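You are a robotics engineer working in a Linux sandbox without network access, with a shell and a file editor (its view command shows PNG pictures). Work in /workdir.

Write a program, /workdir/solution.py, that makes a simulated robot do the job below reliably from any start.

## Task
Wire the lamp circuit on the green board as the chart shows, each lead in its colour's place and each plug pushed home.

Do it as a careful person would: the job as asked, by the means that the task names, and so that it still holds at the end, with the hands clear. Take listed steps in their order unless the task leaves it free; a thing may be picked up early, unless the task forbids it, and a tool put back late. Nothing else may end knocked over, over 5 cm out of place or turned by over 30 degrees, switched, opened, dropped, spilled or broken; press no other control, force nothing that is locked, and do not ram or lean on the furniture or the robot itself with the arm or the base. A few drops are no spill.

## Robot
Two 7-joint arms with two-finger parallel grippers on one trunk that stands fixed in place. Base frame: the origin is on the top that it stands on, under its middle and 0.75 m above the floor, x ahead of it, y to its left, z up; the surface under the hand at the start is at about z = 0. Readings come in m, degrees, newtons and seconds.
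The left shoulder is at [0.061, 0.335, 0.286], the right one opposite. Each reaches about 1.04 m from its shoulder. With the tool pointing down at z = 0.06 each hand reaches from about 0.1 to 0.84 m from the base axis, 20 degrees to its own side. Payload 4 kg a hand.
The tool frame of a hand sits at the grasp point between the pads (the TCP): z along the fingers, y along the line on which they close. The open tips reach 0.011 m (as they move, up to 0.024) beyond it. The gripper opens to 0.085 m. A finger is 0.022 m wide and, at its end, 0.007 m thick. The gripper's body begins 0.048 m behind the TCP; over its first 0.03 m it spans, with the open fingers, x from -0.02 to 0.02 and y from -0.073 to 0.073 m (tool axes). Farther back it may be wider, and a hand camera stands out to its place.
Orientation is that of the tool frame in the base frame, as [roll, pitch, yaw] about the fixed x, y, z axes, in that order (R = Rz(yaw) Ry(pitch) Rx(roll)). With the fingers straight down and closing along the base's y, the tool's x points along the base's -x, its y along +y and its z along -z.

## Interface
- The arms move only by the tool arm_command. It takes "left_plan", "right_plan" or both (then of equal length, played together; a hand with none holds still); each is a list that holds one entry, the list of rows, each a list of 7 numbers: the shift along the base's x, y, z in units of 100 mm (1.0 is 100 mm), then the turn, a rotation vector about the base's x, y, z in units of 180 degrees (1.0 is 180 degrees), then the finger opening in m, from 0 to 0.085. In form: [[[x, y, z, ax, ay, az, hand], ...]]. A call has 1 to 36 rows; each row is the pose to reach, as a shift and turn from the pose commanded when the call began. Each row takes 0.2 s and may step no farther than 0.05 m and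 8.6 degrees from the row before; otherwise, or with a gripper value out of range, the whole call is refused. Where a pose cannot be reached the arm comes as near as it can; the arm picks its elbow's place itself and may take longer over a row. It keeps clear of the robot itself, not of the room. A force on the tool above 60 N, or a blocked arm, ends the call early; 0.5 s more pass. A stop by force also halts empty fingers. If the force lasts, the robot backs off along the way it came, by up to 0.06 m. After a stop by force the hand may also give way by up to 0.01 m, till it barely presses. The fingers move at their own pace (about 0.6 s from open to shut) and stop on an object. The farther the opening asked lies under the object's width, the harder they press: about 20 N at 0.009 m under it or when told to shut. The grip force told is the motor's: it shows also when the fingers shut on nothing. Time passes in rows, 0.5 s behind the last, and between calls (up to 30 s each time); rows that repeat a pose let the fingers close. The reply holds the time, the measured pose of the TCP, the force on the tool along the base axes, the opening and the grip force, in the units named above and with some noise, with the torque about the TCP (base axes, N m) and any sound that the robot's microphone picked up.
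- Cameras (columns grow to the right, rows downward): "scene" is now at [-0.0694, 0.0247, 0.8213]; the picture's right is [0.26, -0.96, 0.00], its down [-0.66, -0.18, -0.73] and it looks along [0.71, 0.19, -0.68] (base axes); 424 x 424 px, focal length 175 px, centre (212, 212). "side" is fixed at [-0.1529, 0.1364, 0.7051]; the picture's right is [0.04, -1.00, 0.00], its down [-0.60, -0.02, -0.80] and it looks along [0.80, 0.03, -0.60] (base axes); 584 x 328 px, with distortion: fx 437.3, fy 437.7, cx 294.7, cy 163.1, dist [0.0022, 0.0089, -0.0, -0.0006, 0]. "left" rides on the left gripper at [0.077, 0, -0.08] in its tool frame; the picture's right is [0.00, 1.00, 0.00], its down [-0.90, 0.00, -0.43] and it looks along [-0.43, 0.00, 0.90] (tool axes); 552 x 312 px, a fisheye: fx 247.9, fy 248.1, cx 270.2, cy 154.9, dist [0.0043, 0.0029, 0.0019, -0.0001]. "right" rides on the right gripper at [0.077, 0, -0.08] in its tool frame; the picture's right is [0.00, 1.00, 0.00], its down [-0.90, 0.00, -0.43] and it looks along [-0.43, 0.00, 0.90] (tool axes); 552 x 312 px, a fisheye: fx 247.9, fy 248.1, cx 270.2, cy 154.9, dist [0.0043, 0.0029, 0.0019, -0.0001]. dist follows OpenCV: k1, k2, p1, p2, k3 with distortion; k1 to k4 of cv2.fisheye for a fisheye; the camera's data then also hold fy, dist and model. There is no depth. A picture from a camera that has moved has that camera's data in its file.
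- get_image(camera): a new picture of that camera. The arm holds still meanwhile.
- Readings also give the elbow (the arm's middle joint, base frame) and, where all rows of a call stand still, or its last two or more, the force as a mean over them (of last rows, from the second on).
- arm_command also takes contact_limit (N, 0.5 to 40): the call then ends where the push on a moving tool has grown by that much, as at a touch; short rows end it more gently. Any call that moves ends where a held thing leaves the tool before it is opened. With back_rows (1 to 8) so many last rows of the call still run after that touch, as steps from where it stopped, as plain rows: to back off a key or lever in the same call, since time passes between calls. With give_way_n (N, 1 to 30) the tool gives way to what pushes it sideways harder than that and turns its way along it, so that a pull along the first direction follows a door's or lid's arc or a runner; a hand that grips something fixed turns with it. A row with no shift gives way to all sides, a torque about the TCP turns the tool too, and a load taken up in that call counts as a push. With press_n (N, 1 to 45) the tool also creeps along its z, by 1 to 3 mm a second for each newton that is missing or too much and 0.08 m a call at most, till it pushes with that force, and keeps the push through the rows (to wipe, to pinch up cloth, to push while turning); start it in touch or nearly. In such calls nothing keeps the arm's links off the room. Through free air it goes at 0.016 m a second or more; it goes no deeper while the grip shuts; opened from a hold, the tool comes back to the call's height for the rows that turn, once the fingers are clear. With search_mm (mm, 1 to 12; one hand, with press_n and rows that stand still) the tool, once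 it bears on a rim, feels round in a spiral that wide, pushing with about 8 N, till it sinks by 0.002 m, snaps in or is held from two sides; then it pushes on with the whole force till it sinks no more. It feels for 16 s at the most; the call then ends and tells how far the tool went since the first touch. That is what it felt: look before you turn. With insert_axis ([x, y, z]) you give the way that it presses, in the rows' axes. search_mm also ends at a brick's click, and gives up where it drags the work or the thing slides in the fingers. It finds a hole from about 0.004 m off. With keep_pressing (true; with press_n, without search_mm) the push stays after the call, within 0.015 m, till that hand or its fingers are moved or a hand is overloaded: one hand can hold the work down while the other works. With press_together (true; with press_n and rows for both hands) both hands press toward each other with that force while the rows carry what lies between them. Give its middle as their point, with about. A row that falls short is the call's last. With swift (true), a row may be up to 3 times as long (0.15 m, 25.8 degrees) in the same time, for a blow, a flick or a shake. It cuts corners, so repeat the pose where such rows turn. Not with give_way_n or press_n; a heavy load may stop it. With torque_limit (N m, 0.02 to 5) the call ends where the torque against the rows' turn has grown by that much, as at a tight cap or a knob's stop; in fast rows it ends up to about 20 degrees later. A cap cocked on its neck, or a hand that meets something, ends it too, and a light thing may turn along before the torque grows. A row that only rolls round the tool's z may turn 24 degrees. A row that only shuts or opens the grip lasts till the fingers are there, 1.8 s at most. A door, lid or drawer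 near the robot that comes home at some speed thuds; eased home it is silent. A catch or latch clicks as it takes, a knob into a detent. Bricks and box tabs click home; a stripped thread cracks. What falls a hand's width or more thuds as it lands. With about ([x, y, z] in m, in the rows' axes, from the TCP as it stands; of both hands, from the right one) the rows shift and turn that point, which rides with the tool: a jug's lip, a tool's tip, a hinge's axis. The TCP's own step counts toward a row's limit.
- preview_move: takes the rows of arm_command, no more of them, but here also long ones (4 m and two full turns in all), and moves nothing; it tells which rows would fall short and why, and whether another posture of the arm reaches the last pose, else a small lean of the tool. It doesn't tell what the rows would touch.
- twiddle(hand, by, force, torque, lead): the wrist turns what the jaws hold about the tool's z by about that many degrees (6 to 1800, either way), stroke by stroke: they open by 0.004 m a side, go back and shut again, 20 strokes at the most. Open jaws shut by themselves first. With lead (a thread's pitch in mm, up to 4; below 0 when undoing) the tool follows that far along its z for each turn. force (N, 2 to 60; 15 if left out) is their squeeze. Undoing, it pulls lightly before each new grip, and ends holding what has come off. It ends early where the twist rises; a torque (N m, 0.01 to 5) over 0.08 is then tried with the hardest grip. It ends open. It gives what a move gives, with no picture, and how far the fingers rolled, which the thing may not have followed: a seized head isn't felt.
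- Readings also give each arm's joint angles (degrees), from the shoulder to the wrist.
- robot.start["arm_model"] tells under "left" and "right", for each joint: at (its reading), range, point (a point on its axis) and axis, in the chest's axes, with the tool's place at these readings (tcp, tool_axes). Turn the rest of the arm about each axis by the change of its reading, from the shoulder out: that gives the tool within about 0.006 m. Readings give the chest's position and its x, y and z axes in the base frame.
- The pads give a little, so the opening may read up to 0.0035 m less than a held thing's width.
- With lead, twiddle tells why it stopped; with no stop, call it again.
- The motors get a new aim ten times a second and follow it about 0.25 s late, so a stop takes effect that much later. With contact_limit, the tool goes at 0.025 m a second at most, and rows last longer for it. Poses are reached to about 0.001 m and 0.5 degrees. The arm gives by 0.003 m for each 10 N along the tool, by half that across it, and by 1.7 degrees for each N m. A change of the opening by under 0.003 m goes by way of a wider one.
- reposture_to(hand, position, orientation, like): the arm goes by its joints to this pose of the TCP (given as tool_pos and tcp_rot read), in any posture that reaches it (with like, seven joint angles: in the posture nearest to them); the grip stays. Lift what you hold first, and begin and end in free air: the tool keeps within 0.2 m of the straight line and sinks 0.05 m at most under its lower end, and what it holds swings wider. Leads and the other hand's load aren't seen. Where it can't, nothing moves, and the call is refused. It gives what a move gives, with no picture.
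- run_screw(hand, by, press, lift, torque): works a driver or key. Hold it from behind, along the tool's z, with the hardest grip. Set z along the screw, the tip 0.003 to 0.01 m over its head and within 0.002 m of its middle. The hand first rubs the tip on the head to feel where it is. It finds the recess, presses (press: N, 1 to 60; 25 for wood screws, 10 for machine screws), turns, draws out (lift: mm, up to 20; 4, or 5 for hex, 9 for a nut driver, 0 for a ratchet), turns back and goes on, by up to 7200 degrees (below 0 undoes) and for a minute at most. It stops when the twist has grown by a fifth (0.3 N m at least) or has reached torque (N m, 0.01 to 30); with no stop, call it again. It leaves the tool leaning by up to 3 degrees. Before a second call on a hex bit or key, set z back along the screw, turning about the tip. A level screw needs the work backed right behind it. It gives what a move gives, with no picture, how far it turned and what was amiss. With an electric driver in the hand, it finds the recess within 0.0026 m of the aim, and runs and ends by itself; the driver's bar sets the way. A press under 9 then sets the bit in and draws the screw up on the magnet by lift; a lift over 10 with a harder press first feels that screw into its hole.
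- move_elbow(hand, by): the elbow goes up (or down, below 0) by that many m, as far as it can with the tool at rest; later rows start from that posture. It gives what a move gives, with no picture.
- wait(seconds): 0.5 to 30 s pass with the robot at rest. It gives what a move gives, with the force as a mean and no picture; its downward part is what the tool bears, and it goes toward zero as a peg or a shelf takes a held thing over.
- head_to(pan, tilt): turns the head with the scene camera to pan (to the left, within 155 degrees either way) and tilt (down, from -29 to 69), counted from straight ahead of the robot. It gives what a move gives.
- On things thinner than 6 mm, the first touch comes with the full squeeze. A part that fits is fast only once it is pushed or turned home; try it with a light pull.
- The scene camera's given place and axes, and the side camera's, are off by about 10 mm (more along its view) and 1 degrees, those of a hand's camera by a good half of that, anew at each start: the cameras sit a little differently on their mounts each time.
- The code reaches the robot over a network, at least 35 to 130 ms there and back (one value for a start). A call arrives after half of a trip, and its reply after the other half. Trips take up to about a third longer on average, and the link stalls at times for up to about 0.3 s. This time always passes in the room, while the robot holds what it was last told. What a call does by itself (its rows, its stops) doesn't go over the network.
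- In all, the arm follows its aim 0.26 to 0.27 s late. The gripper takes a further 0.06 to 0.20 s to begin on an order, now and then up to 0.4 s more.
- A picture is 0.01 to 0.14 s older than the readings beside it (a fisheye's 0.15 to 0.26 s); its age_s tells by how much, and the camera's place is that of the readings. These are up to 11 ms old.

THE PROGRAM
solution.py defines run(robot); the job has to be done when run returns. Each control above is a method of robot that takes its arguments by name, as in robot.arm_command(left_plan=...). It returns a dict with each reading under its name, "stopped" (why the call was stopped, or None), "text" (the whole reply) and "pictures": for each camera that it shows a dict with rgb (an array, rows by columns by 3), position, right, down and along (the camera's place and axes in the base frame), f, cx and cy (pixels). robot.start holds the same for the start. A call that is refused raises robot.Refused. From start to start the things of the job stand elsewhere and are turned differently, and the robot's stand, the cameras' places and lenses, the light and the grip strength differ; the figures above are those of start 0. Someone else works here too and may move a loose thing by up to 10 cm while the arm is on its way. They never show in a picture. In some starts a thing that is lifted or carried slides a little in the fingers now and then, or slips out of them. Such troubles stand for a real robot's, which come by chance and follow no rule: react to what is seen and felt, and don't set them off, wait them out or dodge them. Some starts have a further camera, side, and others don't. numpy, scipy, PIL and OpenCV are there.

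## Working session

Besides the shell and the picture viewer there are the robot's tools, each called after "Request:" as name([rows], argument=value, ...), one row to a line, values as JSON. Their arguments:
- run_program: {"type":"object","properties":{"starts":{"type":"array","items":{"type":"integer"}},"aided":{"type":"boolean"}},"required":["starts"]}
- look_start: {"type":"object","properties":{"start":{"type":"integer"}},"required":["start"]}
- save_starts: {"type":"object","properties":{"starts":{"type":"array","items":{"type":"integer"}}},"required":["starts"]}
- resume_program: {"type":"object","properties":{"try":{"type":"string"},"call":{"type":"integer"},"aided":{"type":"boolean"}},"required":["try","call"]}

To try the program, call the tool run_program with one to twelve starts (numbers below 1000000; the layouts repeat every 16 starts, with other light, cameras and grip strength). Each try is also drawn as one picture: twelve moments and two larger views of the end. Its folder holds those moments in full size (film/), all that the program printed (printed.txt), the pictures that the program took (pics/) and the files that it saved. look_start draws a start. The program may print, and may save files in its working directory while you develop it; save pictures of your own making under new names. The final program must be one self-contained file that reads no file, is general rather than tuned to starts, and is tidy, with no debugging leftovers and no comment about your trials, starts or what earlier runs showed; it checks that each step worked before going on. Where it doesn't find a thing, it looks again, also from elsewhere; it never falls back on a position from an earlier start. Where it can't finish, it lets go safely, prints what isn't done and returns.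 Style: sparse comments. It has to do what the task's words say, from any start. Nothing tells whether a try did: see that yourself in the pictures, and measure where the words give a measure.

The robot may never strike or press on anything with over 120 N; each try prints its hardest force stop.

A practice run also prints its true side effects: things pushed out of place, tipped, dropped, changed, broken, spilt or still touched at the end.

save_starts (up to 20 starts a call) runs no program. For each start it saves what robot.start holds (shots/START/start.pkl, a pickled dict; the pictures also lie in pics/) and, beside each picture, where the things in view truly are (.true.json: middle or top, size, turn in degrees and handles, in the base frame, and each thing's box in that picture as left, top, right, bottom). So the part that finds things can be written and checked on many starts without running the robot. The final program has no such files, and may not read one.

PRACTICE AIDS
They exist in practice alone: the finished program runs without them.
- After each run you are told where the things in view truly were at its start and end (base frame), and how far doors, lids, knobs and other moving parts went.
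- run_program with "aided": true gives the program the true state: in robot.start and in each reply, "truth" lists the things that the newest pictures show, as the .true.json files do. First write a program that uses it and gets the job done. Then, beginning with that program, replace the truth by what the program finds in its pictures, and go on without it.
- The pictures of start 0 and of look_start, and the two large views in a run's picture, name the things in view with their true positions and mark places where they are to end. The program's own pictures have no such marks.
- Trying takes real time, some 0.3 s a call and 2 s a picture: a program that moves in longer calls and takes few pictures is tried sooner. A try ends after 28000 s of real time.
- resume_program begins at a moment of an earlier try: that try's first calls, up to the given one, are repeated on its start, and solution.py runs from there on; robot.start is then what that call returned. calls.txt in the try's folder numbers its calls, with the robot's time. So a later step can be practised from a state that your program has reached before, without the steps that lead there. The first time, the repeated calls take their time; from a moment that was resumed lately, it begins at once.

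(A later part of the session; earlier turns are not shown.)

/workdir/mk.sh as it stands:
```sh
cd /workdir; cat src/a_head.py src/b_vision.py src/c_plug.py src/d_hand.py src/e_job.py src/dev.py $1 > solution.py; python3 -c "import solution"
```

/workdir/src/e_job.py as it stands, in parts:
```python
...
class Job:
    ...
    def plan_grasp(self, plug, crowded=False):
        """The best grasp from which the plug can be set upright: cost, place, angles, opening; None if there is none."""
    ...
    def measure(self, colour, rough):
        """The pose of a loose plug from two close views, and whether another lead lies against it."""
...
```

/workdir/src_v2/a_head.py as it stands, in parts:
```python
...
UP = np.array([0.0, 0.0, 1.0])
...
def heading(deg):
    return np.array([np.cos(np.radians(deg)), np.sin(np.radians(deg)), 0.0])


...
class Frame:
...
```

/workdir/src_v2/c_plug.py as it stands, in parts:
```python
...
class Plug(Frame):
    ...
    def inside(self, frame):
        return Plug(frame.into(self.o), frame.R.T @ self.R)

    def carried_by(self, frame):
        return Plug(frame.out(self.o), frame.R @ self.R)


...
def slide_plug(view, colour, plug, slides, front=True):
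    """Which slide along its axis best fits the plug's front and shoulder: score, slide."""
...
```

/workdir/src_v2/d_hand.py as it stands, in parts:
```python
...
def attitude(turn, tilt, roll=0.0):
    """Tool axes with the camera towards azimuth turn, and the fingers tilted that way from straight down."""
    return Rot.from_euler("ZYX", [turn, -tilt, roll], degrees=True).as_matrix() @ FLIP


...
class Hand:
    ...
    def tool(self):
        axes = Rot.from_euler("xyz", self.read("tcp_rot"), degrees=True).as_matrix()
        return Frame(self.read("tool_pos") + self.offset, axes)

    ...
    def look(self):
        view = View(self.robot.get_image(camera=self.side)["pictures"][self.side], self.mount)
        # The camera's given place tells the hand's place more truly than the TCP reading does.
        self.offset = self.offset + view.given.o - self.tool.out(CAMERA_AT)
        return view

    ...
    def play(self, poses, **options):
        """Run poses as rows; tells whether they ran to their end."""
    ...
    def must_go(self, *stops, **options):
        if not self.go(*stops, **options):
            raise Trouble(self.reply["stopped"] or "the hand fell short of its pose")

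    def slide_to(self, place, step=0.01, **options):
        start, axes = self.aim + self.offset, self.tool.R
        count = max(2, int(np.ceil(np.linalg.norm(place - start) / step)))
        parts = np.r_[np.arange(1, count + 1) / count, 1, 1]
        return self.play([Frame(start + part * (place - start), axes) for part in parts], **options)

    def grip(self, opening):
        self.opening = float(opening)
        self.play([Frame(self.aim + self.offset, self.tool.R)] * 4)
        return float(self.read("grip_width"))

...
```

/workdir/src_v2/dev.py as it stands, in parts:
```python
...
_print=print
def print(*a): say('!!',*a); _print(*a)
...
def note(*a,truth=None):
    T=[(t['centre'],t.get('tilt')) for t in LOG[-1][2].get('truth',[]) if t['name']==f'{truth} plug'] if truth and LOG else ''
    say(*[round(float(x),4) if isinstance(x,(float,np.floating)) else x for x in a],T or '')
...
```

View /workdir/v.png

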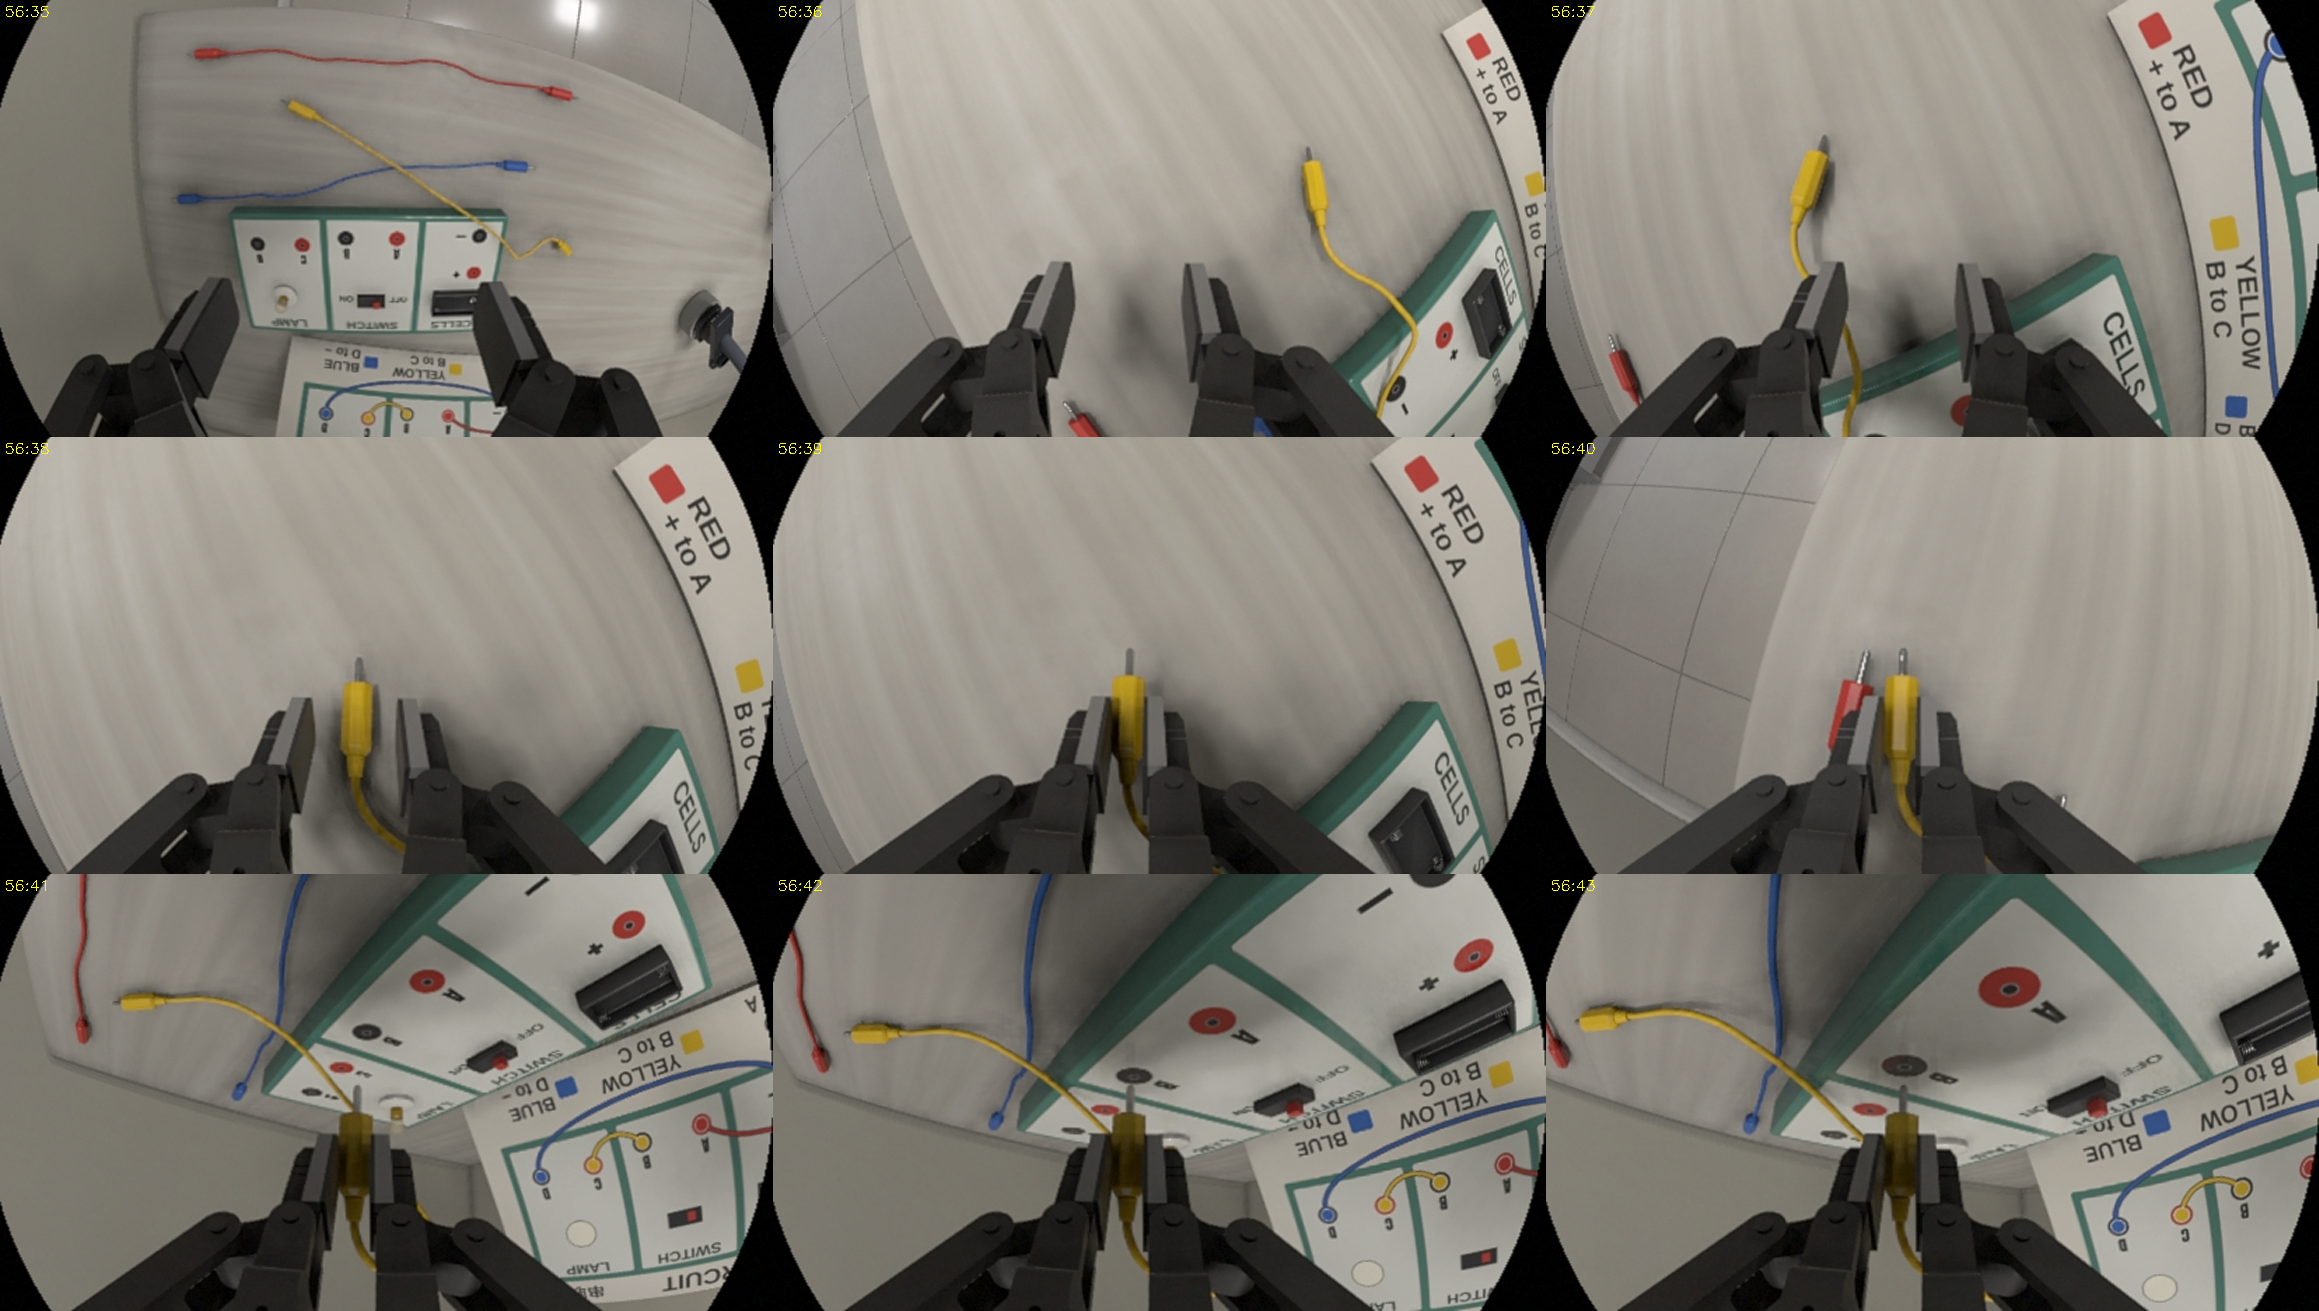

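```bash
cd /workdir && cat src/c_plug.py; sed -n 1,110p src/b_vision.py
```

```text
# ---------------------------------------------------------------- plugs

class Plug(Frame):
    """Origin in the front face of the body, z out along the pin, y across (level, or along the jaws)."""

    @classmethod
    def pointing(cls, front, axis, across=None):
        across = unit(np.cross(axis, UP) if across is None else across - (across @ axis) * axis)
        return cls(front, np.column_stack([np.cross(across, axis), across, axis]))

    @property
    def axis(self):
        return self.R[:, 2]

    @property
    def middle(self):
        return self.at(BODY / 2)

    @property
    def dip(self):
        return float(np.degrees(np.arcsin(-self.axis[2])))

    def at(self, back):
        return self.o - np.multiply.outer(back, self.axis)

    def nudged(self, d):
        frame = super().nudged(d)
        return Plug(frame.o, frame.R)

    def inside(self, frame):
        return Plug(frame.into(self.o), frame.R.T @ self.R)

    def carried_by(self, frame):
        return Plug(frame.out(self.o), frame.R @ self.R)


def plug_probes():
    """Points back and aside from the front face, weighted for what is and is not coloured there."""
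    groups = (([(b, s) for b in np.arange(0.002, 0.027, 0.004) for s in (-0.004, 0, 0.004)], 0.8),
              ([(b, 0) for b in (0.031, 0.034, 0.038, 0.042)], 0.2),
              ([(b, s) for b in np.arange(0.002, 0.042, 0.005) for s in (-0.0095, 0.0095)], -0.5),
              ([(b, s) for b in (0.033, 0.037) for s in (-0.0065, 0.0065)], -0.15),
              ([(b, s) for b in (-0.002, -0.006, -0.010) for s in (-0.004, 0, 0, 0, 0.004)], -0.5))
    return (np.array([p for points, _ in groups for p in points]),
            np.array([weight / len(points) for points, weight in groups for _ in points]))


def plug_scores(view, share, middles, axes):
    """How well the picture shows a plug at each middle along each axis; 1 at best."""
    probes, weights = plug_probes()
    middles, axes = np.broadcast_arrays(middles, axes)
    aside = unit(np.cross(axes, middles - view.camera.o))
    points = (middles[..., None, :] + (BODY / 2 - probes[:, :1]) * axes[..., None, :]
              + probes[:, 1:] * aside[..., None, :])
    return view.sample(share, points) @ weights


def match_plug(view, share, middle):
    """The best level plug near a point: score, plug."""
    axes = np.array([heading(turn) for turn in range(0, 360, 5)])
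    for step, span in ((0.003, range(-3, 4)), (0.001, range(-2, 3))):
        spots = middle + step * np.array([(i, j, 0) for i in span for j in span])
        scores = plug_scores(view, share, spots[:, None], axes)
        i, j = np.unravel_index(scores.argmax(), scores.shape)
        middle = spots[i]
    return float(scores[i, j]), Plug.pointing(middle + axes[j] * BODY / 2, axes[j])


def spot_plugs(view, colour, area, half_x, half_y):
    """Plugs of a colour that seem to lie in the xy plane of area: (score, plug)."""
    cell, share = 0.0015, view.share(colour)
    xs, ys = np.arange(-half_x, half_x, cell), np.arange(-half_y, half_y, cell)
    thick = cv2.GaussianBlur(view.unroll(share, area, xs, ys), (0, 0), 0.005 / cell)
    found = []
    for _ in range(24):
        _, peak, _, (i, j) = cv2.minMaxLoc(thick)
        if peak < 0.42:
            break
        cv2.circle(thick, (i, j), int(0.02 / cell), 0, -1)
        found.append(match_plug(view, share, area.out([xs[i], ys[j], 0])))
    return found


def at_height(view, points, heights):
    """Where the camera's rays through points meet heights."""
    eye = view.camera.o
    return eye + np.asarray((heights - eye[2]) / (points[..., 2] - eye[2]))[..., None] * (points - eye)


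def cross_bearings(first, second, colour, seen):
    """The plug in space, from how it seems to lie in the first view and from the second: score, plug."""
    ray = unit(seen.middle - first.camera.o)
    middles = at_height(first, seen.middle, np.arange(PLUG_R, 0.11, 0.002))
    axes = unit(seen.axis + np.tan(np.radians(np.arange(-45, 61, 5)))[:, None] * ray)
    middles = middles[:, None, None] + np.arange(-0.006, 0.0061, 0.002)[:, None] * axes[:, None]
    axes = np.broadcast_to(axes[:, None], middles.shape)
    scores = sum(plug_scores(view, view.share(colour), middles, axes) for view in (first, second)) / 2
    best = np.unravel_index((scores - 0.1 * abs(axes[..., 2])).argmax(), scores.shape)
    return float(scores[best]), Plug.pointing(middles[best] + axes[best] * BODY / 2, axes[best])


def plug_outline(view, plug, front=True):
    """The coloured part's outline as the camera sees it, in the plug's frame: points, directions."""
    eye, axis = plug.into(view.camera.o), np.array([0.0, 0.0, 1.0])
    facing = unit(eye * [1, 1, 0])
    aside = np.cross(axis, facing)
    points, inward, along = [], [], []
    for start, end, first, last, count in ((0, BODY, PLUG_R, PLUG_R, 12), (BODY, NECK, PLUG_R, NECK_R, 3),
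                                           (NECK, SLEEVE, NECK_R, SLEEVE_R, 4)):
        for part in (np.arange(count) + 1) / (count + 1):
            for side in (aside, -aside):
                points.append((first + part * (last - first)) * side - (start + part * (end - start)) * axis)
                along.append(unit((last - first) * side - (end - start) * axis))
                inward.append(unit((last - first) * -axis - (end - start) * side))
    rim = facing * (-1 if eye[2] > 0 else 1)
    for a in np.radians([-50, -40, -30, -20, 20, 30, 40, 50] if front else []):
        points.append(PLUG_R * (np.cos(a) * rim + np.sin(a) * aside))
        inward.append(-axis)
        along.append(np.cos(a) * aside - np.sin(a) * rim)
    return np.array(points), np.array([inward, along])


def fit_plug(views, colour, plug, slack, reaches=(4, 2.5, 1.5), front=True):
    """Refine a plug's pose; slack is how far it may be off along and about its axes. Gives plug, share met."""
    tints = [view.tint(colour) for view in views]
    d = np.zeros(6)

    def errors(d):
        now = plug.nudged(d)
        return np.concatenate([misfit(v, now.out(o[0]), f) for v, o, f in zip(views, outlines, found)])

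    for reach in reaches:
        now = plug.nudged(d)
        outlines = [plug_outline(view, now, front) for view in views]
        found = [find_edges(view, tint, now.out(points), directions @ now.R.T, reach, 4)
                 for view, tint, (points, directions) in zip(views, tints, outlines)]
        d = solve(lambda d: np.r_[softened(errors(d), reach / 3), 0.6 * d / np.r_[slack, 0.01]], d)
    return plug.nudged(d), (abs(errors(d)) < 1.3).sum() / sum(len(o[0]) for o in outlines)


def slide_plug(view, colour, plug, slides, front=True):
    """Which slide along its axis best fits the plug's front and shoulder: score, slide."""
    points, (inward, _) = plug_outline(view, plug, front)
    ends = abs(inward[:, 2]) > 0.3
    moved = plug.out(points[ends]) + slides[:, None, None] * plug.axis
    share = view.share(colour)
    contrast = sum(view.sample(share, moved + step * inward[ends] @ plug.R.T) * np.sign(step)
                   for step in (0.0005, 0.0012, -0.0005, -0.0012)).mean(1) / 2
    scores = plug_scores(view, share, plug.at(BODY / 2 - slides), plug.axis)
    best = (scores + (0.5 if front else 4) * contrast).argmax()
    return float(scores[best]), float(slides[best])
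# ---------------------------------------------------------------- pictures

class View:
    """A picture with its camera; mount is the correction to the camera's given pose."""

    def __init__(self, picture, mount=None):
        self.rgb = np.asarray(picture["rgb"], np.float32)
        u, _, v = np.linalg.svd(np.column_stack([picture[k] for k in ("right", "down", "along")]))
        self.given = Frame(picture["position"], u @ v)
        self.f = np.array([picture["f"], picture.get("fy", picture["f"])])
        self.centre = np.array([picture["cx"], picture["cy"]])
        self.fisheye = picture.get("model") == "fisheye"
        self.k = picture.get("dist")
        self.set_mount(np.zeros(6) if mount is None else mount)
        self.grey = self.rgb @ np.float32([0.3, 0.59, 0.11])
        lit = self.rgb[self.grey > max(40.0, np.percentile(self.grey, 50))]
        cast = np.median(lit / lit.mean(1, keepdims=True), 0) if len(lit) else np.ones(3)
        self.balanced = (self.rgb / cast).astype(np.float32)

    def set_mount(self, mount):
        self.camera = self.given.nudged(mount)

    def project(self, points):
        q = self.camera.into(points)
        if not self.fisheye:
            return q[..., :2] / np.maximum(q[..., 2:], 1e-3) * self.f + self.centre
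        r = np.hypot(q[..., 0], q[..., 1]) + 1e-12
        t = np.minimum(np.arctan2(r, q[..., 2]), 1.5)
        k, t2 = self.k, t * t
        m = t * (1 + t2 * (k[0] + t2 * (k[1] + t2 * (k[2] + t2 * k[3])))) / r
        return q[..., :2] * m[..., None] * self.f + self.centre

    def sees(self, points):
        uv = self.project(points)
        return ((uv > 3) & (uv < np.array(self.grey.shape[::-1]) - 4)).all(-1)

    def sample(self, image, points):
        uv = self.project(points).astype(np.float32)
        flat = uv.reshape(-1, uv.shape[-2], 2) if uv.ndim > 2 else uv.reshape(1, -1, 2)
        out = cv2.remap(image, flat[..., 0], flat[..., 1], cv2.INTER_LINEAR)
        return out.reshape(uv.shape[:-1] + image.shape[2:])

    def unroll(self, image, frame, xs, ys):
        """The image as it lies on the xy plane of frame; rows run along y."""
        x, y = np.meshgrid(xs, ys)
        return self.sample(image, frame.out(np.stack([x, y, 0 * x], -1)))

    def tint(self, colour):
        """How much of the colour each pixel has; zero on anything grey."""
        r, g, b = np.moveaxis(self.balanced, -1, 0)
        return {"red": r - 1.25 * np.maximum(g, b) + 0.25 * np.minimum(g, b),
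                "yellow": np.minimum(g - b, 1.3 * (r - b)),
                "blue": np.minimum(b - (r + g) / 2, 2 * (b - g))}[colour]

    def share(self, colour):
        """From 0 to 1: how surely each pixel is of a lead's colour, in light or shade."""
        r, g, b = np.moveaxis(self.balanced, -1, 0)
        strength = self.tint(colour) / (self.balanced.max(-1) + 20)
        if colour == "red":
            strength = strength * np.clip((0.7 - (g - b) / np.maximum(r - b, 1)) / 0.3, 0, 1)
        if colour == "yellow":
            strength = strength * np.clip(((g - b) / np.maximum(r - b, 1) - 0.35) / 0.2, 0, 1)
        return np.clip((strength - 0.1) / 0.2, 0, 1).astype(np.float32)


def find_edges(view, image, points, outward, reach, least):
    """Where the image rises most steeply near each point, searched across the outline."""
    uv = view.project(points)
    along = view.project(points + 1e-4 * outward[1]) - uv
    normal = unit(np.stack([along[:, 1], -along[:, 0]], 1) + 1e-12)
    normal *= np.sign(((view.project(points + 1e-4 * outward[0]) - uv) * normal).sum(1))[:, None]
    steps = np.arange(-reach - 1, reach + 1.01, 0.25)
    q = uv[:, None] + steps[None, :, None] * normal[:, None]
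    profile = map_coordinates(image, [q[..., 1], q[..., 0]], order=3, cval=np.nan)
    inside = np.isfinite(profile).all(1)
    rise = np.nan_to_num(profile[:, 4:] - profile[:, :-4])
    k = np.clip(rise.argmax(1), 1, rise.shape[1] - 2)
    a, b, c = (rise[np.arange(len(k)), k + j] for j in (-1, 0, 1))
    offset = steps[2:-2][k] + 0.125 * (a - c) / np.minimum(a - 2 * b + c, -1e-6)
    good = inside & (b > least) & (b >= a) & (b >= c)
    return uv[good] + offset[good, None] * normal[good], normal[good], good


def misfit(view, points, found):
    uv, normal, good = found
    return ((view.project(points[good]) - uv) * normal).sum(1)


def softened(errors, scale):
    return np.sign(errors) * scale * np.sqrt(np.log1p((errors / scale) ** 2))


def solve(residuals, start):
    return least_squares(residuals, start, x_scale=1e-3, max_nfev=25).x


# ---------------------------------------------------------------- board and chart

def print_outline(rings):
    """Points on the dark-to-light edges of the board's print, and the directions across and along."""
    points, across = [], []
    for left, right in PANELS:
        for y in np.linspace(-0.078, 0.078, 21):
            points += [(left, y, 0), (right, y, 0)]
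            across += [(1, 0, 0), (-1, 0, 0)]
        for x in np.linspace(left + 0.007, right - 0.007, 13):
            points += [(x, -PANEL_HALF, 0), (x, PANEL_HALF, 0)]
            across += [(0, 1, 0), (0, -1, 0)]
    for x, y in SOCKETS.values() if rings else ():
        for a in range(0, 360, 18):
```

```bash
cd /workdir && grep -E "^(== |spot|poke|aim|pressed|front|hold|!!|survey|freed|pin is|stands|neck|corner|measured|again|grasp)" runs/022_start49/notes.txt | cut -c1-125 | awk 'BEGIN{ORS=""} /^(spot)/{print "\n"$0; next} /^poke/{print " |" $0; next} /^aim/{print " |" $0; next} {print "\n"$0}' | sed 's/poke //g; s/  */ /g' | cut -c1-250
```

```text
survey [0.4782 0.4428 0.032 ] 46.2162 [-0.0021 -0.002 -0.0002 -0.0022 -0.0061 -0.0063] [(array([-0.06, -0.11, 0. ]), np.fl
== take yellow [ 0.303 -0.203 -0.026] to C 
measured 0.99 1.0 [0.8319 0.5169 0.0066] -0.0982 
grasp (0.0, array([0.8182, 0.5035, 0.0249]), (44.43640587307735, 50.0), 0.03) False 
again [0.0964 0.3291 0.0044] 1.0 
hold 0.85 0.85 [ 0. 0.68 -0. ] [0.8256 0.5107 0.0355] 0.0023 
hold 0.95 0.8 [-0.01 -0.02 0.53] [0.5636 0.4055 0.1237] 89.7012 |aim 0.28 -0.82 
hold 0.92 0.76 [-0.01 -0.14 -0.18] [0.5647 0.4292 0.0804] 89.7926 |aim 0.06 -0.3 
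hold 0.89 0.85 [-0.01 0.2 0.1 ] [0.568 0.4651 0.0662] 89.5921 |aim 0.11 -0.65 
spot -0.5 0.0 |[ 0.88 -0.16 0.08] [0.5 0.2 0.9] |[ 0.28 -0.36 0.08] [-0.6 -0.4 1.3] 
hold 0.92 0.8 [-0.01 -0.18 -0.23] [0.5683 0.4646 0.0663] 89.5482 
spot -1.8 -0.8 |[0.24 0.17 0.11] [0.7 0.3 0.7] |[0.24 0.17 0.01] [ 0.2 -0.4 1.3] 
hold 0.89 0.85 [-0.02 -0.01 0.1 ] [0.568 0.4662 0.0661] 89.4414 
spot -1.8 0.8 |[0.33 0.22 0.31] [-0.4 -0.2 0.2] |[0.33 0.12 0.31] [0.8 0.3 1.8] 
hold 0.9 0.8 [-0.01 -0.09 -0.11] [0.5693 0.4659 0.0661] 89.6369 
spot 0.8 -0.8 |[0. 0.58 0.12] [0.7 0.4 1. ] |[0. 0.48 0.22] [ 0.8 -0.5 1.1] 
hold 0.89 0.83 [-0.01 -0.06 0.04] [0.5674 0.4647 0.0668] 89.8086 
spot 0.8 0.8 |[0.02 0.01 0.18] [0.9 0.7 0. ] |[ 0.05 -0.09 0.18] [0.5 0.4 0.8] 
hold 0.89 0.85 [-0.01 0.37 0.07] [0.5691 0.4645 0.0661] 89.5547 
spot -0.5 -1.5 |[-0.2 0.05 0.11] [0.7 0.1 1.2] |[-0.2 0.05 0.11] [0.4 0.1 0.6] 
hold 0.9 0.87 [-0.02 -0.2 -0.11] [0.5668 0.4647 0.067 ] 89.4967 
spot -0.5 1.5 |[-0.6 -0.37 0.22] [0.6 0.6 0.7] |[-0.6 -0.47 0.22] [0.1 0.1 0.3] 
hold 0.88 0.85 [-0.01 -0.28 0.06] [0.5704 0.4645 0.0668] 89.8212 
spot -3.1 0.0 |[-0.1 1.03 -3.04] [-0.18 2.34 1.91] 
pressed [-0.5 0.1 0.5] 
pin is in True 
front [0.1907 3.6296 4.5259] 
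== push C |aim 0.01 -0.85 
stands C 0.83 1.0 [0. 0.1 5.2] 
neck width 0.0069 
pressed [-0.8 -0.7 1.2] snap 
corner 0.0319 
== take yellow [-0.174 -0.195 -0.026] to B 
measured 1.0 0.93 [0.4991 0.1846 0.0068] 0.4126 
grasp (0.0, array([0.5021, 0.2035, 0.0249]), (-99.29109634647187, 50.0), 0.03) False 
again [-0.5717 -0.2435 -0.0141] 1.0 
hold 0.85 0.98 [-0.01 0.64 0.28] [0.5004 0.1929 0.0367] -0.0051 
hold 0.84 0.61 [-0.01 -0.17 -0.33] [0.5336 0.36 0.1241] 89.7499 |aim 0.26 -0.43 
hold 0.84 0.61 [-0. -0.06 0.31] [0.5352 0.3844 0.0801] 89.9864 |aim 0.13 -0.51 
hold 0.9 0.85 [-0.01 -0.01 -0.2 ] [0.5389 0.4201 0.067 ] 89.5639 |aim -0.11 -0.97 
spot -0.5 0.0 |[ 0.2 0.98 -2.67] [0.75 1.64 1.23] 
pressed [-0.3 2. 2.5] snap 
front [0.2511 1.6003 0.3628] 
== take red [ 0.196 -0.253 -0.026] to A 
measured 1.0 1.0 [0.7929 0.4063 0.0069] -0.1593 
grasp (0.0, array([0.7789, 0.3933, 0.0249]), (42.837095142144705, 50.0), 0.03) False 
again [0.075 0.5831 0.0087] 1.0 
hold 0.86 0.85 [0. 0.59 0.13] [0.7856 0.4003 0.0359] 0.0048 
hold 0.91 0.85 [-0.01 -0.03 0.52] [0.4929 0.3167 0.1233] 89.583 |aim 0.12 -0.23 
hold 0.93 0.87 [-0.01 0.03 -0.14] [0.4941 0.3406 0.0803] 89.6958 |aim 0.2 -0.67 
hold 0.91 0.96 [-0.02 -0.06 -0. ] [0.4965 0.3763 0.0664] 89.6865 |aim -0.04 -0.67 
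spot -0.5 0.0 |[0.23 0.1 0.1 ] [ 0.2 -0.2 0.1] |[0.13 0.08 0.13] [ 0.1 0.2 -0.1] 
hold 0.91 0.96 [-0.01 -0.01 0.07] [0.4972 0.3766 0.0668] 89.8779 
spot -1.8 -0.8 |[ 0.25 0.12 -0.15] [0.6 0.2 1.8] |[ 0.25 0.12 -0.15] [ 0.3 -0.3 0.7] 
hold 0.91 0.93 [-0.01 0.11 0.06] [0.4968 0.3782 0.0663] 89.8254 
spot -1.8 0.8 |[0.01 0.38 0.1 ] [-0.4 0. 0.8] |[0.01 0.28 0.1 ] [1.1 0.3 0.7] 
hold 0.93 0.89 [-0.01 -0.06 -0.13] [0.4981 0.378 0.0657] 89.5622 
spot 0.8 -0.8 |[ 0.23 -0.16 0.23] [-0.7 0.1 0.8] |[ 0.23 -0.26 0.23] [ 0.2 -0.3 1.4] 
hold 0.9 0.96 [-0.01 -0.06 0.17] [0.4968 0.3751 0.0657] 89.8636 
spot 0.8 0.8 |[-0.14 -0.11 0.12] [ 0. -0.6 0.9] |[-0.14 -0.21 0.12] [0.7 0.8 0.8] 
hold 0.92 0.93 [-0.02 -0.02 -0.07] [0.4978 0.3753 0.0668] 89.8636 
spot -0.5 -1.5 |[0.67 0.12 0.19] [0.8 0.4 0.9] |[0.7 0.02 0.19] [ 0.9 -0.4 1.8] 
hold 0.93 0.93 [-0.01 0.07 -0.09] [0.4962 0.3777 0.0668] 89.5567 
spot -0.5 1.5 |[-0.16 0.4 0.69] [-0.3 -0.1 0.4] |[-0.71 0.1 0.59] [0.3 0.3 0.8] 
hold 0.9 0.98 [-0.01 0.02 0.06] [0.4984 0.377 0.0657] 89.6548 
spot -3.1 0.0 |[ 0.12 -0.03 0.16] [-0.4 -0.4 0.9] |[ 0.12 -0.13 0.16] [-0.2 0.7 1.7] 
hold 0.91 0.93 [-0.02 -0.01 0. ] [0.4976 0.3787 0.0656] 89.8598 
spot 2.1 0.0 |[ 0.03 0.66 -0.24] [0.1 0.6 0.8] |[-0.04 0.47 -0.28] [-0.8 0.9 0.5] 
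hold 0.91 0.96 [-0.01 -0.03 0.01] [0.497 0.3745 0.0668] 89.8173 
spot -3.1 -1.5 |[ 0.39 -0.15 0.04] [0.1 0.2 0.8] |[ 0.39 -0.15 -0.06] [0.2 0.1 0.6] 
hold 0.92 0.93 [-0.02 -0.03 0.04] [0.4959 0.3792 0.066 ] 89.916 
spot -3.1 1.5 |[-0.44 0.02 0.01] [-0.1 0.8 1.1] |[-0.4 -0.08 0.01] [-0.4 0.2 0.8] 
hold 0.91 0.96 [-0.01 0. 0.05] [0.4997 0.3797 0.0664] 89.9131 
spot 2.1 -1.5 |[ 0.65 -0.43 0.02] [-0.5 -0.3 0.7] |[ 0.5 -0.04 -0.08] [-0.4 -0.5 -0.2] 
hold 0.93 0.96 [-0.01 0.13 -0.1 ] [0.4959 0.3742 0.0657] 89.9124 
spot 2.1 1.5 |[-0.12 0.61 0.15] [ 0.4 0.5 -0.1] |[-0.13 0.43 0.12] [ 0.3 -0.1 0.4] 
hold 0.9 0.98 [-0.02 -0.24 0.1 ] [0.4986 0.3742 0.0667] 89.9168 
spot -1.8 -2.3 |[-0.18 -0.56 -0.07] [0.3 0.2 0.9] |[-0.43 -0.56 -0.07] [-0.1 -0.3 0.7] 
hold 0.93 0.93 [-0.01 0.17 -0. ] [0.4944 0.3789 0.0666] 89.5704 
spot -1.8 2.3 |[-0.18 0.46 -0.07] [-0.5 -1.1 -0.2] |[-0.13 0.46 -0.07] [-0.4 0.1 1. ] 
hold 0.93 0.98 [-0.01 0.05 0.02] [0.4995 0.3784 0.0665] 89.7862 
spot 0.8 -2.3 |[ 0.89 -0.33 0.01] [-0.6 -0.1 0.6] |[ 0.71 -0.25 0.01] [0.8 0. 1.5] 
hold 0.92 0.96 [-0.01 0.03 -0.06] [0.4951 0.3755 0.0667] 89.7254 
spot 0.8 2.3 |[-0.15 0.05 0.47] [-0.3 0.5 1.2] |[-0.15 -0.05 0.47] [-0.1 0. 1. ] 
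hold 0.91 0.93 [-0.01 -0.13 -0.03] [0.4996 0.3752 0.0666] 89.8944 
spot -4.4 -0.8 |[ 0.15 0.95 -2.86] [0.81 2. 2.59] 
pressed [ 0.2 -0.5 2.4] 
pin is in True 
front [0.0719 4.9389 6.5688] 
== push A |aim -0.16 -0.24 
stands A 0.5 1.0 [0.2 0. 7.3] 
neck width 0.0068 
pressed [-1.4 -0.9 0.9] snap 
corner 0.0317 
== take red [-0.275 -0.228 -0.026] to + 
measured 1.0 0.92 [0.4522 0.0894 0.0068] -0.1651 
grasp (0.0, array([0.4518, 0.1085, 0.0249]), (-88.89943495956048, 50.0), 0.03) False 
again [-0.3942 -0.2496 -0.0053] 1.0 
hold 0.91 1.0 [-0. 0.5 0.16] [0.4516 0.0987 0.0364] -0.0031 
hold 0.94 0.83 [-0.01 -0.27 -0.23] [0.3882 0.2772 0.1241] 89.3602 |aim -0.05 -0.48 
hold 0.93 0.85 [-0.01 -0.08 0.11] [0.3896 0.3034 0.0803] 89.4334 |aim 0.09 -0.88 
hold 0.94 0.96 [0.01 0.22 0.08] [0.3932 0.3377 0.0667] 89.6046 |aim 0.03 -0.59 
spot -0.5 0.0 |[-0.06 -0.07 -3.46] [-0.11 -0.08 2.45] 
pressed [0.6 1.2 0.4] snap 
front [-0.0192 0.5459 0.4417] 
== take blue [ 0.232 -0.12 -0.026] to D 
measured 1.0 0.9 [0.7232 0.524 0.0068] 1.0335 
grasp (0.0, array([0.7096, 0.5106, 0.0249]), (44.66122988515093, 50.0), 0.03) False 
again [0.1817 0.3151 0.0084] 1.0 
hold 0.89 0.87 [-0. 0.4 0.02] [0.7175 0.5167 0.0357] 0.0027 
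hold 0.88 0.63 [-0.01 -0.14 -0.22] [0.6227 0.4479 0.1243] 89.5904 |aim 0.2 -0.72 
hold 0.87 0.52 [-0.01 0.18 -0.26] [0.616 0.4722 0.0805] 89.6573 |aim 0.14 -0.86 
hold 0.86 0.61 [-0.01 0.23 0.06] [0.608 0.5057 0.0669] 89.0811 |aim -0.11 -0.46 
spot -0.5 0.0 |[-0.06 -0.26 -3.05] [-1.2 -0.45 2.81] 
pressed [-5.33 -1.79 16.16] snap 
front [0.376 0.3608 0.8181] 
== take blue [-0.198 -0.12 -0.026] to - 
measured 1.0 0.86 [0.4301 0.219 0.007 ] -0.2835 
grasp (1.8, array([0.4419, 0.2312, 0.0258]), (-137.5154618359823, 45.0), 0.023) False 
again [-0.4608 0.5729 -0.0066] 1.0 
hold 0.95 0.89 [-0.01 1.22 1.92] [0.4328 0.2268 0.0359] -0.3849 
hold 0.98 0.7 [-0.01 -0.41 -0.39] [0.4275 0.2416 0.1238] 88.4976 |aim -0.16 0.04 
hold 0.98 0.63 [-0.01 0.02 -0.16] [0.4278 0.2659 0.0803] 88.9033 |aim 0.25 -0.32 
hold 0.96 0.7 [-0.01 0.4 -0.21] [0.4305 0.3011 0.0674] 87.6593 |aim 0.13 -1.19 
spot -0.5 0.0 |[-0.42 0.97 -2.65] [-0.45 -0.13 3.01] 
pressed [-0.5 0.1 0.1] snap 
front [-0.6844 1.1599 1.7184] 
stands D 0.38 0.28 [0.1 0. 2.3] 
stands + 0.48 0.92 [-0.1 -0.1 4.5] 
stands - 0.83 0.83 [0. 0.1 0.7] 
stands B 0.86 1.0 [0. 0. 0.4] 
stands C 0.17 0.3 [-0.2 0. 0. ] 
stands A 0.73 1.0 [-0.1 0. 0.9] 
stands D 0.84 0.87 [-0.1 0. 1.1] 
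stands + 0.72 0.95 [-0. -0.1 0.9] 
stands C 0.83 1.0 [-0. 0. 0.4] 
!! All six plugs are home.
```

```bash
cd /workdir && ls runs | tr '\n' ' '; cat > holes.py <<'EOF'
import glob,re,sys,numpy as np
np.set_printoptions(precision=1,suppress=True,linewidth=170)
num=lambda s:[float(x) for x in re.findall(r'-?\d+\.?\d*(?:e-?\d+)?',s)]
R=[]
for pat in sys.argv[1:]:
  for f in sorted(glob.glob(pat+'/notes.txt')):
    side=-95;n=0;holds=[]
    for l in open(f):
        m=re.match(r'\s+#\d+ [\d.]+ arm_ l .*?\] \[\s*(-?\d+)',l)
        if m: side=float(m.group(1))
        if l.startswith('== take'): n=0;holds=[]
        if l.startswith('hold') and n==0: holds.append(num(l)[4])
        if l.startswith('spot'): n+=1
        if l.startswith('pressed'): snap='snap' in l
        if l.startswith('front'):
            v=np.array(num(l)); a=np.radians(side); h=np.array([np.cos(a),np.sin(a)]); c=np.array([-h[1],h[0]])
            R.append((v[:2]@h,v[:2]@c,v[2],n,snap,sum(holds[1:]),holds[0] if holds else 0,f))
A=np.array([r[:7] for r in R],float)
print(len(A),'ahead',np.percentile(A[:,0],[0,2,10,50,90,98,100]),'across',np.percentile(A[:,1],[0,2,10,50,90,98,100]))
for r in R:
    if r[3]>1 or not r[4] or abs(r[5])>0.9 or abs(r[6])>1: print(np.array(r[:7],float),r[7])
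EOF
python3 holes.py 'runs/013*' 'runs/016*' 'runs/02[012]*'
```

```text
002_start0 003_start0 003_start7 004_start0 005_start0 006_start0 007_start0 007_start4 008_start0 009_start0 010_start1 010_start2 010_start3 010_start4 010_start5 010_start8 011_start10 011_start11 011_start12 011_start13 011_start14 011_start15 011_start6 011_start7 011_start9 012_start14 012_start15 012_start4 012_start8 012_start9 013_start20 013_start22 013_start23 013_start25 013_start26 013_start27 013_start28 013_start29 013_start30 013_start31 014_start23 014_start26 015_start27 016_start32 016_start33 016_start34 016_start35 016_start36 016_start37 016_start39 016_start40 016_start41 016_start43 020_start101 020_start2 020_start36 020_start8 021_start0 021_start13 021_start9 022_start44 022_start45 022_start46 022_start47 022_start48 022_start49 022_start50 022_start51 022_start53 022_start54 022_start56 022_start58 023_start51 024_start51 025_start51 026_start51 027_start51 028_start51 216 ahead [-4.9 -3.1 -1.8 -0.7  0.   0.5  1.1] across [-1.8 -1.1 -0.5  0.2  0.9  1.3  1.4]
[-0.8 -0.9  1.6  0.   1.  -1.2  0.2] runs/013_start26/notes.txt
[-0.6  0.3  2.9  0.   0.   0.1  0.1] runs/013_start27/notes.txt
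[-2.4  0.3  0.3  0.   1.   1.9  0.6] runs/013_start27/notes.txt
[-2.9  1.4  5.5  0.   0.  -0.7  0.4] runs/013_start28/notes.txt
[-1.1  0.3  1.2  0.   1.  -1.   0.1] runs/013_start29/notes.txt
[-0.4  0.5  1.6  0.   1.  -0.9  0.1] runs/013_start30/notes.txt
[ 0.   0.9  0.8  0.   1.  -1.1  0.2] runs/013_start31/notes.txt
[-1.2 -1.1 -1.4  0.   1.  -1.2 -0.2] runs/016_start33/notes.txt
[-1.8  1.4  1.4  0.   1.  -1.1  0.1] runs/016_start34/notes.txt
[-0.8 -1.   1.3  0.   1.  -1.1  0.2] runs/016_start37/notes.txt
[ 0.4  0.4  1.5  0.   1.  -1.  -0. ] runs/016_start39/notes.txt
[-1.4  0.4  1.   0.   1.  -1.   0.3] runs/016_start41/notes.txt
[-0.9  1.1  1.6  0.   1.  -1.  -0.1] runs/016_start43/notes.txt
[-0.2 -0.5  1.4  0.   1.  -1.1  0.4] runs/020_start101/notes.txt
[-0.4  1.2  1.4  0.   1.  -0.9 -0.2] runs/020_start36/notes.txt
[-0.9  0.2 11.1  1.   0.   0.2 -0.5] runs/021_start0/notes.txt
[-1.2 -0.   6.   1.   0.  -0.2  0.3] runs/021_start0/notes.txt
[-0.9 -0.  10.9  1.   0.  -0.2  0.3] runs/021_start0/notes.txt
[-1.  -0.1 11.3  1.   0.  -0.3  0.4] runs/021_start0/notes.txt
[-0.7 -1.2 11.7  1.   0.  -0.9  0.2] runs/021_start0/notes.txt
[-0.3 -0.7  4.5  1.   0.  -0.8 -0.1] runs/021_start0/notes.txt
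[-0.4 -0.6  6.5  1.   0.  -0.7 -0.6] runs/021_start0/notes.txt
[ 0.3 -1.1 -2.6  1.   1.   0.1  1.7] runs/021_start0/notes.txt
[-1.6  0.  10.9  1.   0.  -0.3  0.8] runs/021_start13/notes.txt
[-1.1  0.1  6.6  1.   0.  -0.   0.2] runs/021_start13/notes.txt
[-1.  -0.7  9.5  1.   0.  -0.2  0.4] runs/021_start13/notes.txt
[-2.   0.4  7.8  2.   0.   0.1  0.2] runs/021_start13/notes.txt
[-1.2 -0.6 12.2  1.   0.  -0.7  0.4] runs/021_start13/notes.txt
[-2.   0.6 11.3  1.   0.  -0.3  0.2] runs/021_start13/notes.txt
[-0.2  0.5 -0.3  4.   1.  -0.5 -0.7] runs/021_start13/notes.txt
[-0.8 -0.6 11.   1.   0.   0.   0.3] runs/021_start9/notes.txt
[-2.2 -0.1  8.7  1.   0.  -0.2 -0.1] runs/021_start9/notes.txt
[-1.2 -0.5  9.3  1.   0.  -0.  -0.3] runs/021_start9/notes.txt
[-0.8 -0.4  6.8  1.   0.   0.   0.1] runs/021_start9/notes.txt
[ 0.5 -0.3 12.5  4.   0.  -0.5  0. ] runs/021_start9/notes.txt
[-0.6 -0.1  7.4  1.   0.  -0.7  0.3] runs/021_start9/notes.txt
[-0.5  0.   1.6  1.   1.  -1.3 -0.1] runs/022_start44/notes.txt
[-1.  -1.1  0.7  6.   1.   0.  -0.1] runs/022_start45/notes.txt
[-3.2 -0.9  2.6  8.   0.   0.7 -0.5] runs/022_start45/notes.txt
[ 0.3 -1.4  6.1  1.   0.  -0.2  9.1] runs/022_start45/notes.txt
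[-0.5  0.1  1.   1.   1.  -1.   0.6] runs/022_start45/notes.txt
[-1.7 -0.6  0.8  2.   1.  -0.9 -0. ] runs/022_start46/notes.txt
[-1.3  0.7  1.1  2.   1.  -0.9  0.3] runs/022_start47/notes.txt
[-1.8 -1.8  0.3  2.   1.   0.   0.2] runs/022_start48/notes.txt
[-3.6 -0.1  4.5  8.   0.   0.5 -0. ] runs/022_start49/notes.txt
[-4.9 -0.4  6.6 18.   0.   0.4  0.1] runs/022_start49/notes.txt
[-1.1 -0.8  1.7  1.   1.  -0.8  1.9] runs/022_start49/notes.txt
[-2.1 -0.1  1.1  2.   1.  -0.8  0.3] runs/022_start50/notes.txt
[-0.9  1.2  1.1  1.   1.  -1.   0.1] runs/022_start54/notes.txt
[-0.2  0.2  1.2  1.   1.  -1.   0.2] runs/022_start58/notes.txt
```

```bash
cd /workdir && for d in runs/016_start35 runs/010_start3 runs/022_start51; do echo $d; grep -E "^(== take|grasp|measured)" $d/notes.txt | head -3 | cut -c1-140; done; cat src/exp7.py; cat ed.py; ls -la --time-style=full-iso runs/025_start51/ runs/024_start51 | head -24
```

```text
runs/016_start35
== take yellow [-0.191 -0.165 -0.026] to B 
measured 1.0 1.0 [0.4485 0.1433 0.0072] 0.8658 
grasp (-0.3, array([0.4628, 0.156 , 0.0279]), (-138.3002342922189, 50.0), 0.023) True 
runs/010_start3
== take yellow [-0.191 -0.165 -0.026] to B 
measured 1.0 1.0 [0.4482 0.1425 0.0071] 1.5973 [([0.448, 0.143, 0.007], 89), ([0.761, 0.428, 0.006], 90)]
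grasp (-0.3, array([0.4626, 0.1552, 0.0279]), (-138.5636325164864, 50.0), 0.023) True 
runs/022_start51
== take yellow [-0.191 -0.166 -0.026] to B 
measured 1.0 1.0 [0.4477 0.1425 0.0075] 0.8742 
grasp (-0.3, array([0.462 , 0.1552, 0.0279]), (-138.22791076364038, 50.0), 0.023) True 

# lets the plug slip at a random point of each first carry
import random
DROPPED=set(); _carry=Job.carry
def carry(self,colour,name):
    key=(colour,len(self.open_sockets(colour)))
    if key in DROPPED: return _carry(self,colour,name)
    DROPPED.add(key)
    hand=self.hand; real=hand.play
    rnd=random.Random(int(abs(self.board.o[0])*1e4)+len(DROPPED))
    def play(poses,**o):
        hand.play=real
        f=rnd.uniform(0.1,1.0); k=int(f*len(poses)); note('== drop at',f)
        if not real(poses[:k],**o): return False
        hand.opening=0.02; real([poses[k-1]]*2); hand.opening=0.0
        return real(poses[k:],**o)
    hand.play=play
    try: return _carry(self,colour,name)
    finally: hand.play=real
Job.carry=carry
def edit(p,pairs):
    s=open(p).read()
    for a,b in pairs:
        if isinstance(a,tuple):
            i=s.index(a[0]); j=s.index(a[1],i); s=s[:i]+b+s[j:]
        else:
            assert s.count(a)==1,(s.count(a),a); s=s.replace(a,b)
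    open(p,'w').write(s)
runs/024_start51:
total 2508
drwxr-xr-x  4 agent agent    4096 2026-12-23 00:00:19.304900966 +0000 .
drwxr-xr-x 80 agent agent    4096 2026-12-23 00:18:56.924850775 +0000 ..
-rw-r--r--  1 agent agent     792 1970-01-01 00:00:00.000000000 +0000 calls.txt
drwxr-xr-x  2 agent agent    4096 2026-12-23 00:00:19.292900966 +0000 film
-rw-r--r--  1 agent agent  674691 1970-01-01 00:00:00.000000000 +0000 film.png
-rw-r--r--  1 agent agent 1796106 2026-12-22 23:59:56.154854857 +0000 log.pkl
-rw-r--r--  1 agent agent    2863 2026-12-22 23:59:56.156063854 +0000 notes.txt
drwxr-xr-x  2 agent agent    4096 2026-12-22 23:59:56.062365820 +0000 pics
-rw-r--r--  1 agent agent       0 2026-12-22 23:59:21.222695467 +0000 printed.txt
-rw-r--r--  1 agent agent   68395 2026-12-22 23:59:20.683633076 +0000 solution.py

runs/025_start51/:
total 3308
drwxr-xr-x  4 agent agent    4096 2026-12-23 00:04:19.160890194 +0000 .
drwxr-xr-x 80 agent agent    4096 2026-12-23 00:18:56.924850775 +0000 ..
-rw-r--r--  1 agent agent    2207 1970-01-01 00:00:00.000000000 +0000 calls.txt
drwxr-xr-x  2 agent agent    4096 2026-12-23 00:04:19.144890195 +0000 film
-rw-r--r--  1 agent agent  797824 1970-01-01 00:00:00.000000000 +0000 film.png
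-rw-r--r--  1 agent agent 2483692 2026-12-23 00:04:07.616890713 +0000 log.pkl
-rw-r--r--  1 agent agent    9297 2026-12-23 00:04:07.618842325 +0000 notes.txt
drwxr-xr-x  2 agent agent    4096 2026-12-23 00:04:00.574781545 +0000 pics
-rw-r--r--  1 agent agent       0 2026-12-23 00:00:57.867368932 +0000 printed.txt
```

```bash
cd /workdir && cat > src/exp9.py <<'EOF'

# stress test: close many times on a plug that lies against another wire
import random
MODE = "hard"
class Done(BaseException): pass
def pick(self, colour, rough):
    hand = self.hand
    plug, crowded = self.measure(colour, rough)
    _, place, angles, opening = self.plan_grasp(plug, True)
    hand.must_go((place + 0.05 * UP, angles), opening=opening)
    hand.must_go((place + 0.018 * UP, angles), pace=0.5)
    hand.look()
    rnd = random.Random(int(abs(hand.mount[0]) * 1e7))
    across, along = attitude(*angles)[:, 1], heading(angles[0])
    spot = place.copy()
    for k in range(70):
        hand.slide_to(spot + rnd.uniform(-0.001, 0.001) * UP, step=0.006)
        if MODE == "soft":
            w = hand.grip(0.0115)
            if not hand.reply["stopped"]:
                hand.slide_to(hand.tool.o + 0.008 * UP)
        if not hand.reply["stopped"]:
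            w = hand.grip(0.0)
        note("cycle", k, w, hand.reply["stopped"] or "")
        if hand.reply["stopped"] or w < 0.009:
            hand.look()
            break
        slide = 0
        if k % 3 == 0:
            view = hand.look()
            if k == 0: self.held = plug.inside(Frame(place, attitude(*angles)))
            slide = slide_plug(view, colour, self.held.carried_by(hand.tool), np.arange(-0.01, 0.0101, 0.0005))[1]
        spot = place + across * ((0.017 if k % 2 == 0 else 0.0) + rnd.uniform(-0.001, 0.001))
        a, here = hand.tool.R, np.r_[hand.tool.o[:2], place[2]]
        drop = spot - slide * along
        hand.play([Frame(p, a) for p in (here + 0.009 * UP, (here + drop) / 2 + 0.011 * UP, drop + 0.009 * UP, drop + 0.004 * UP, drop + 0.001 * UP)])
        hand.grip(0.023)
    _print("cycles", k + 1, hand.reply["stopped"], w)
    raise Done
Job.pick = pick
_run0 = _run
def _run(robot):
    try: _run0(robot)
    except Done: pass
EOF
sh mk.sh src/exp9.py
```

```text
(no output)
```

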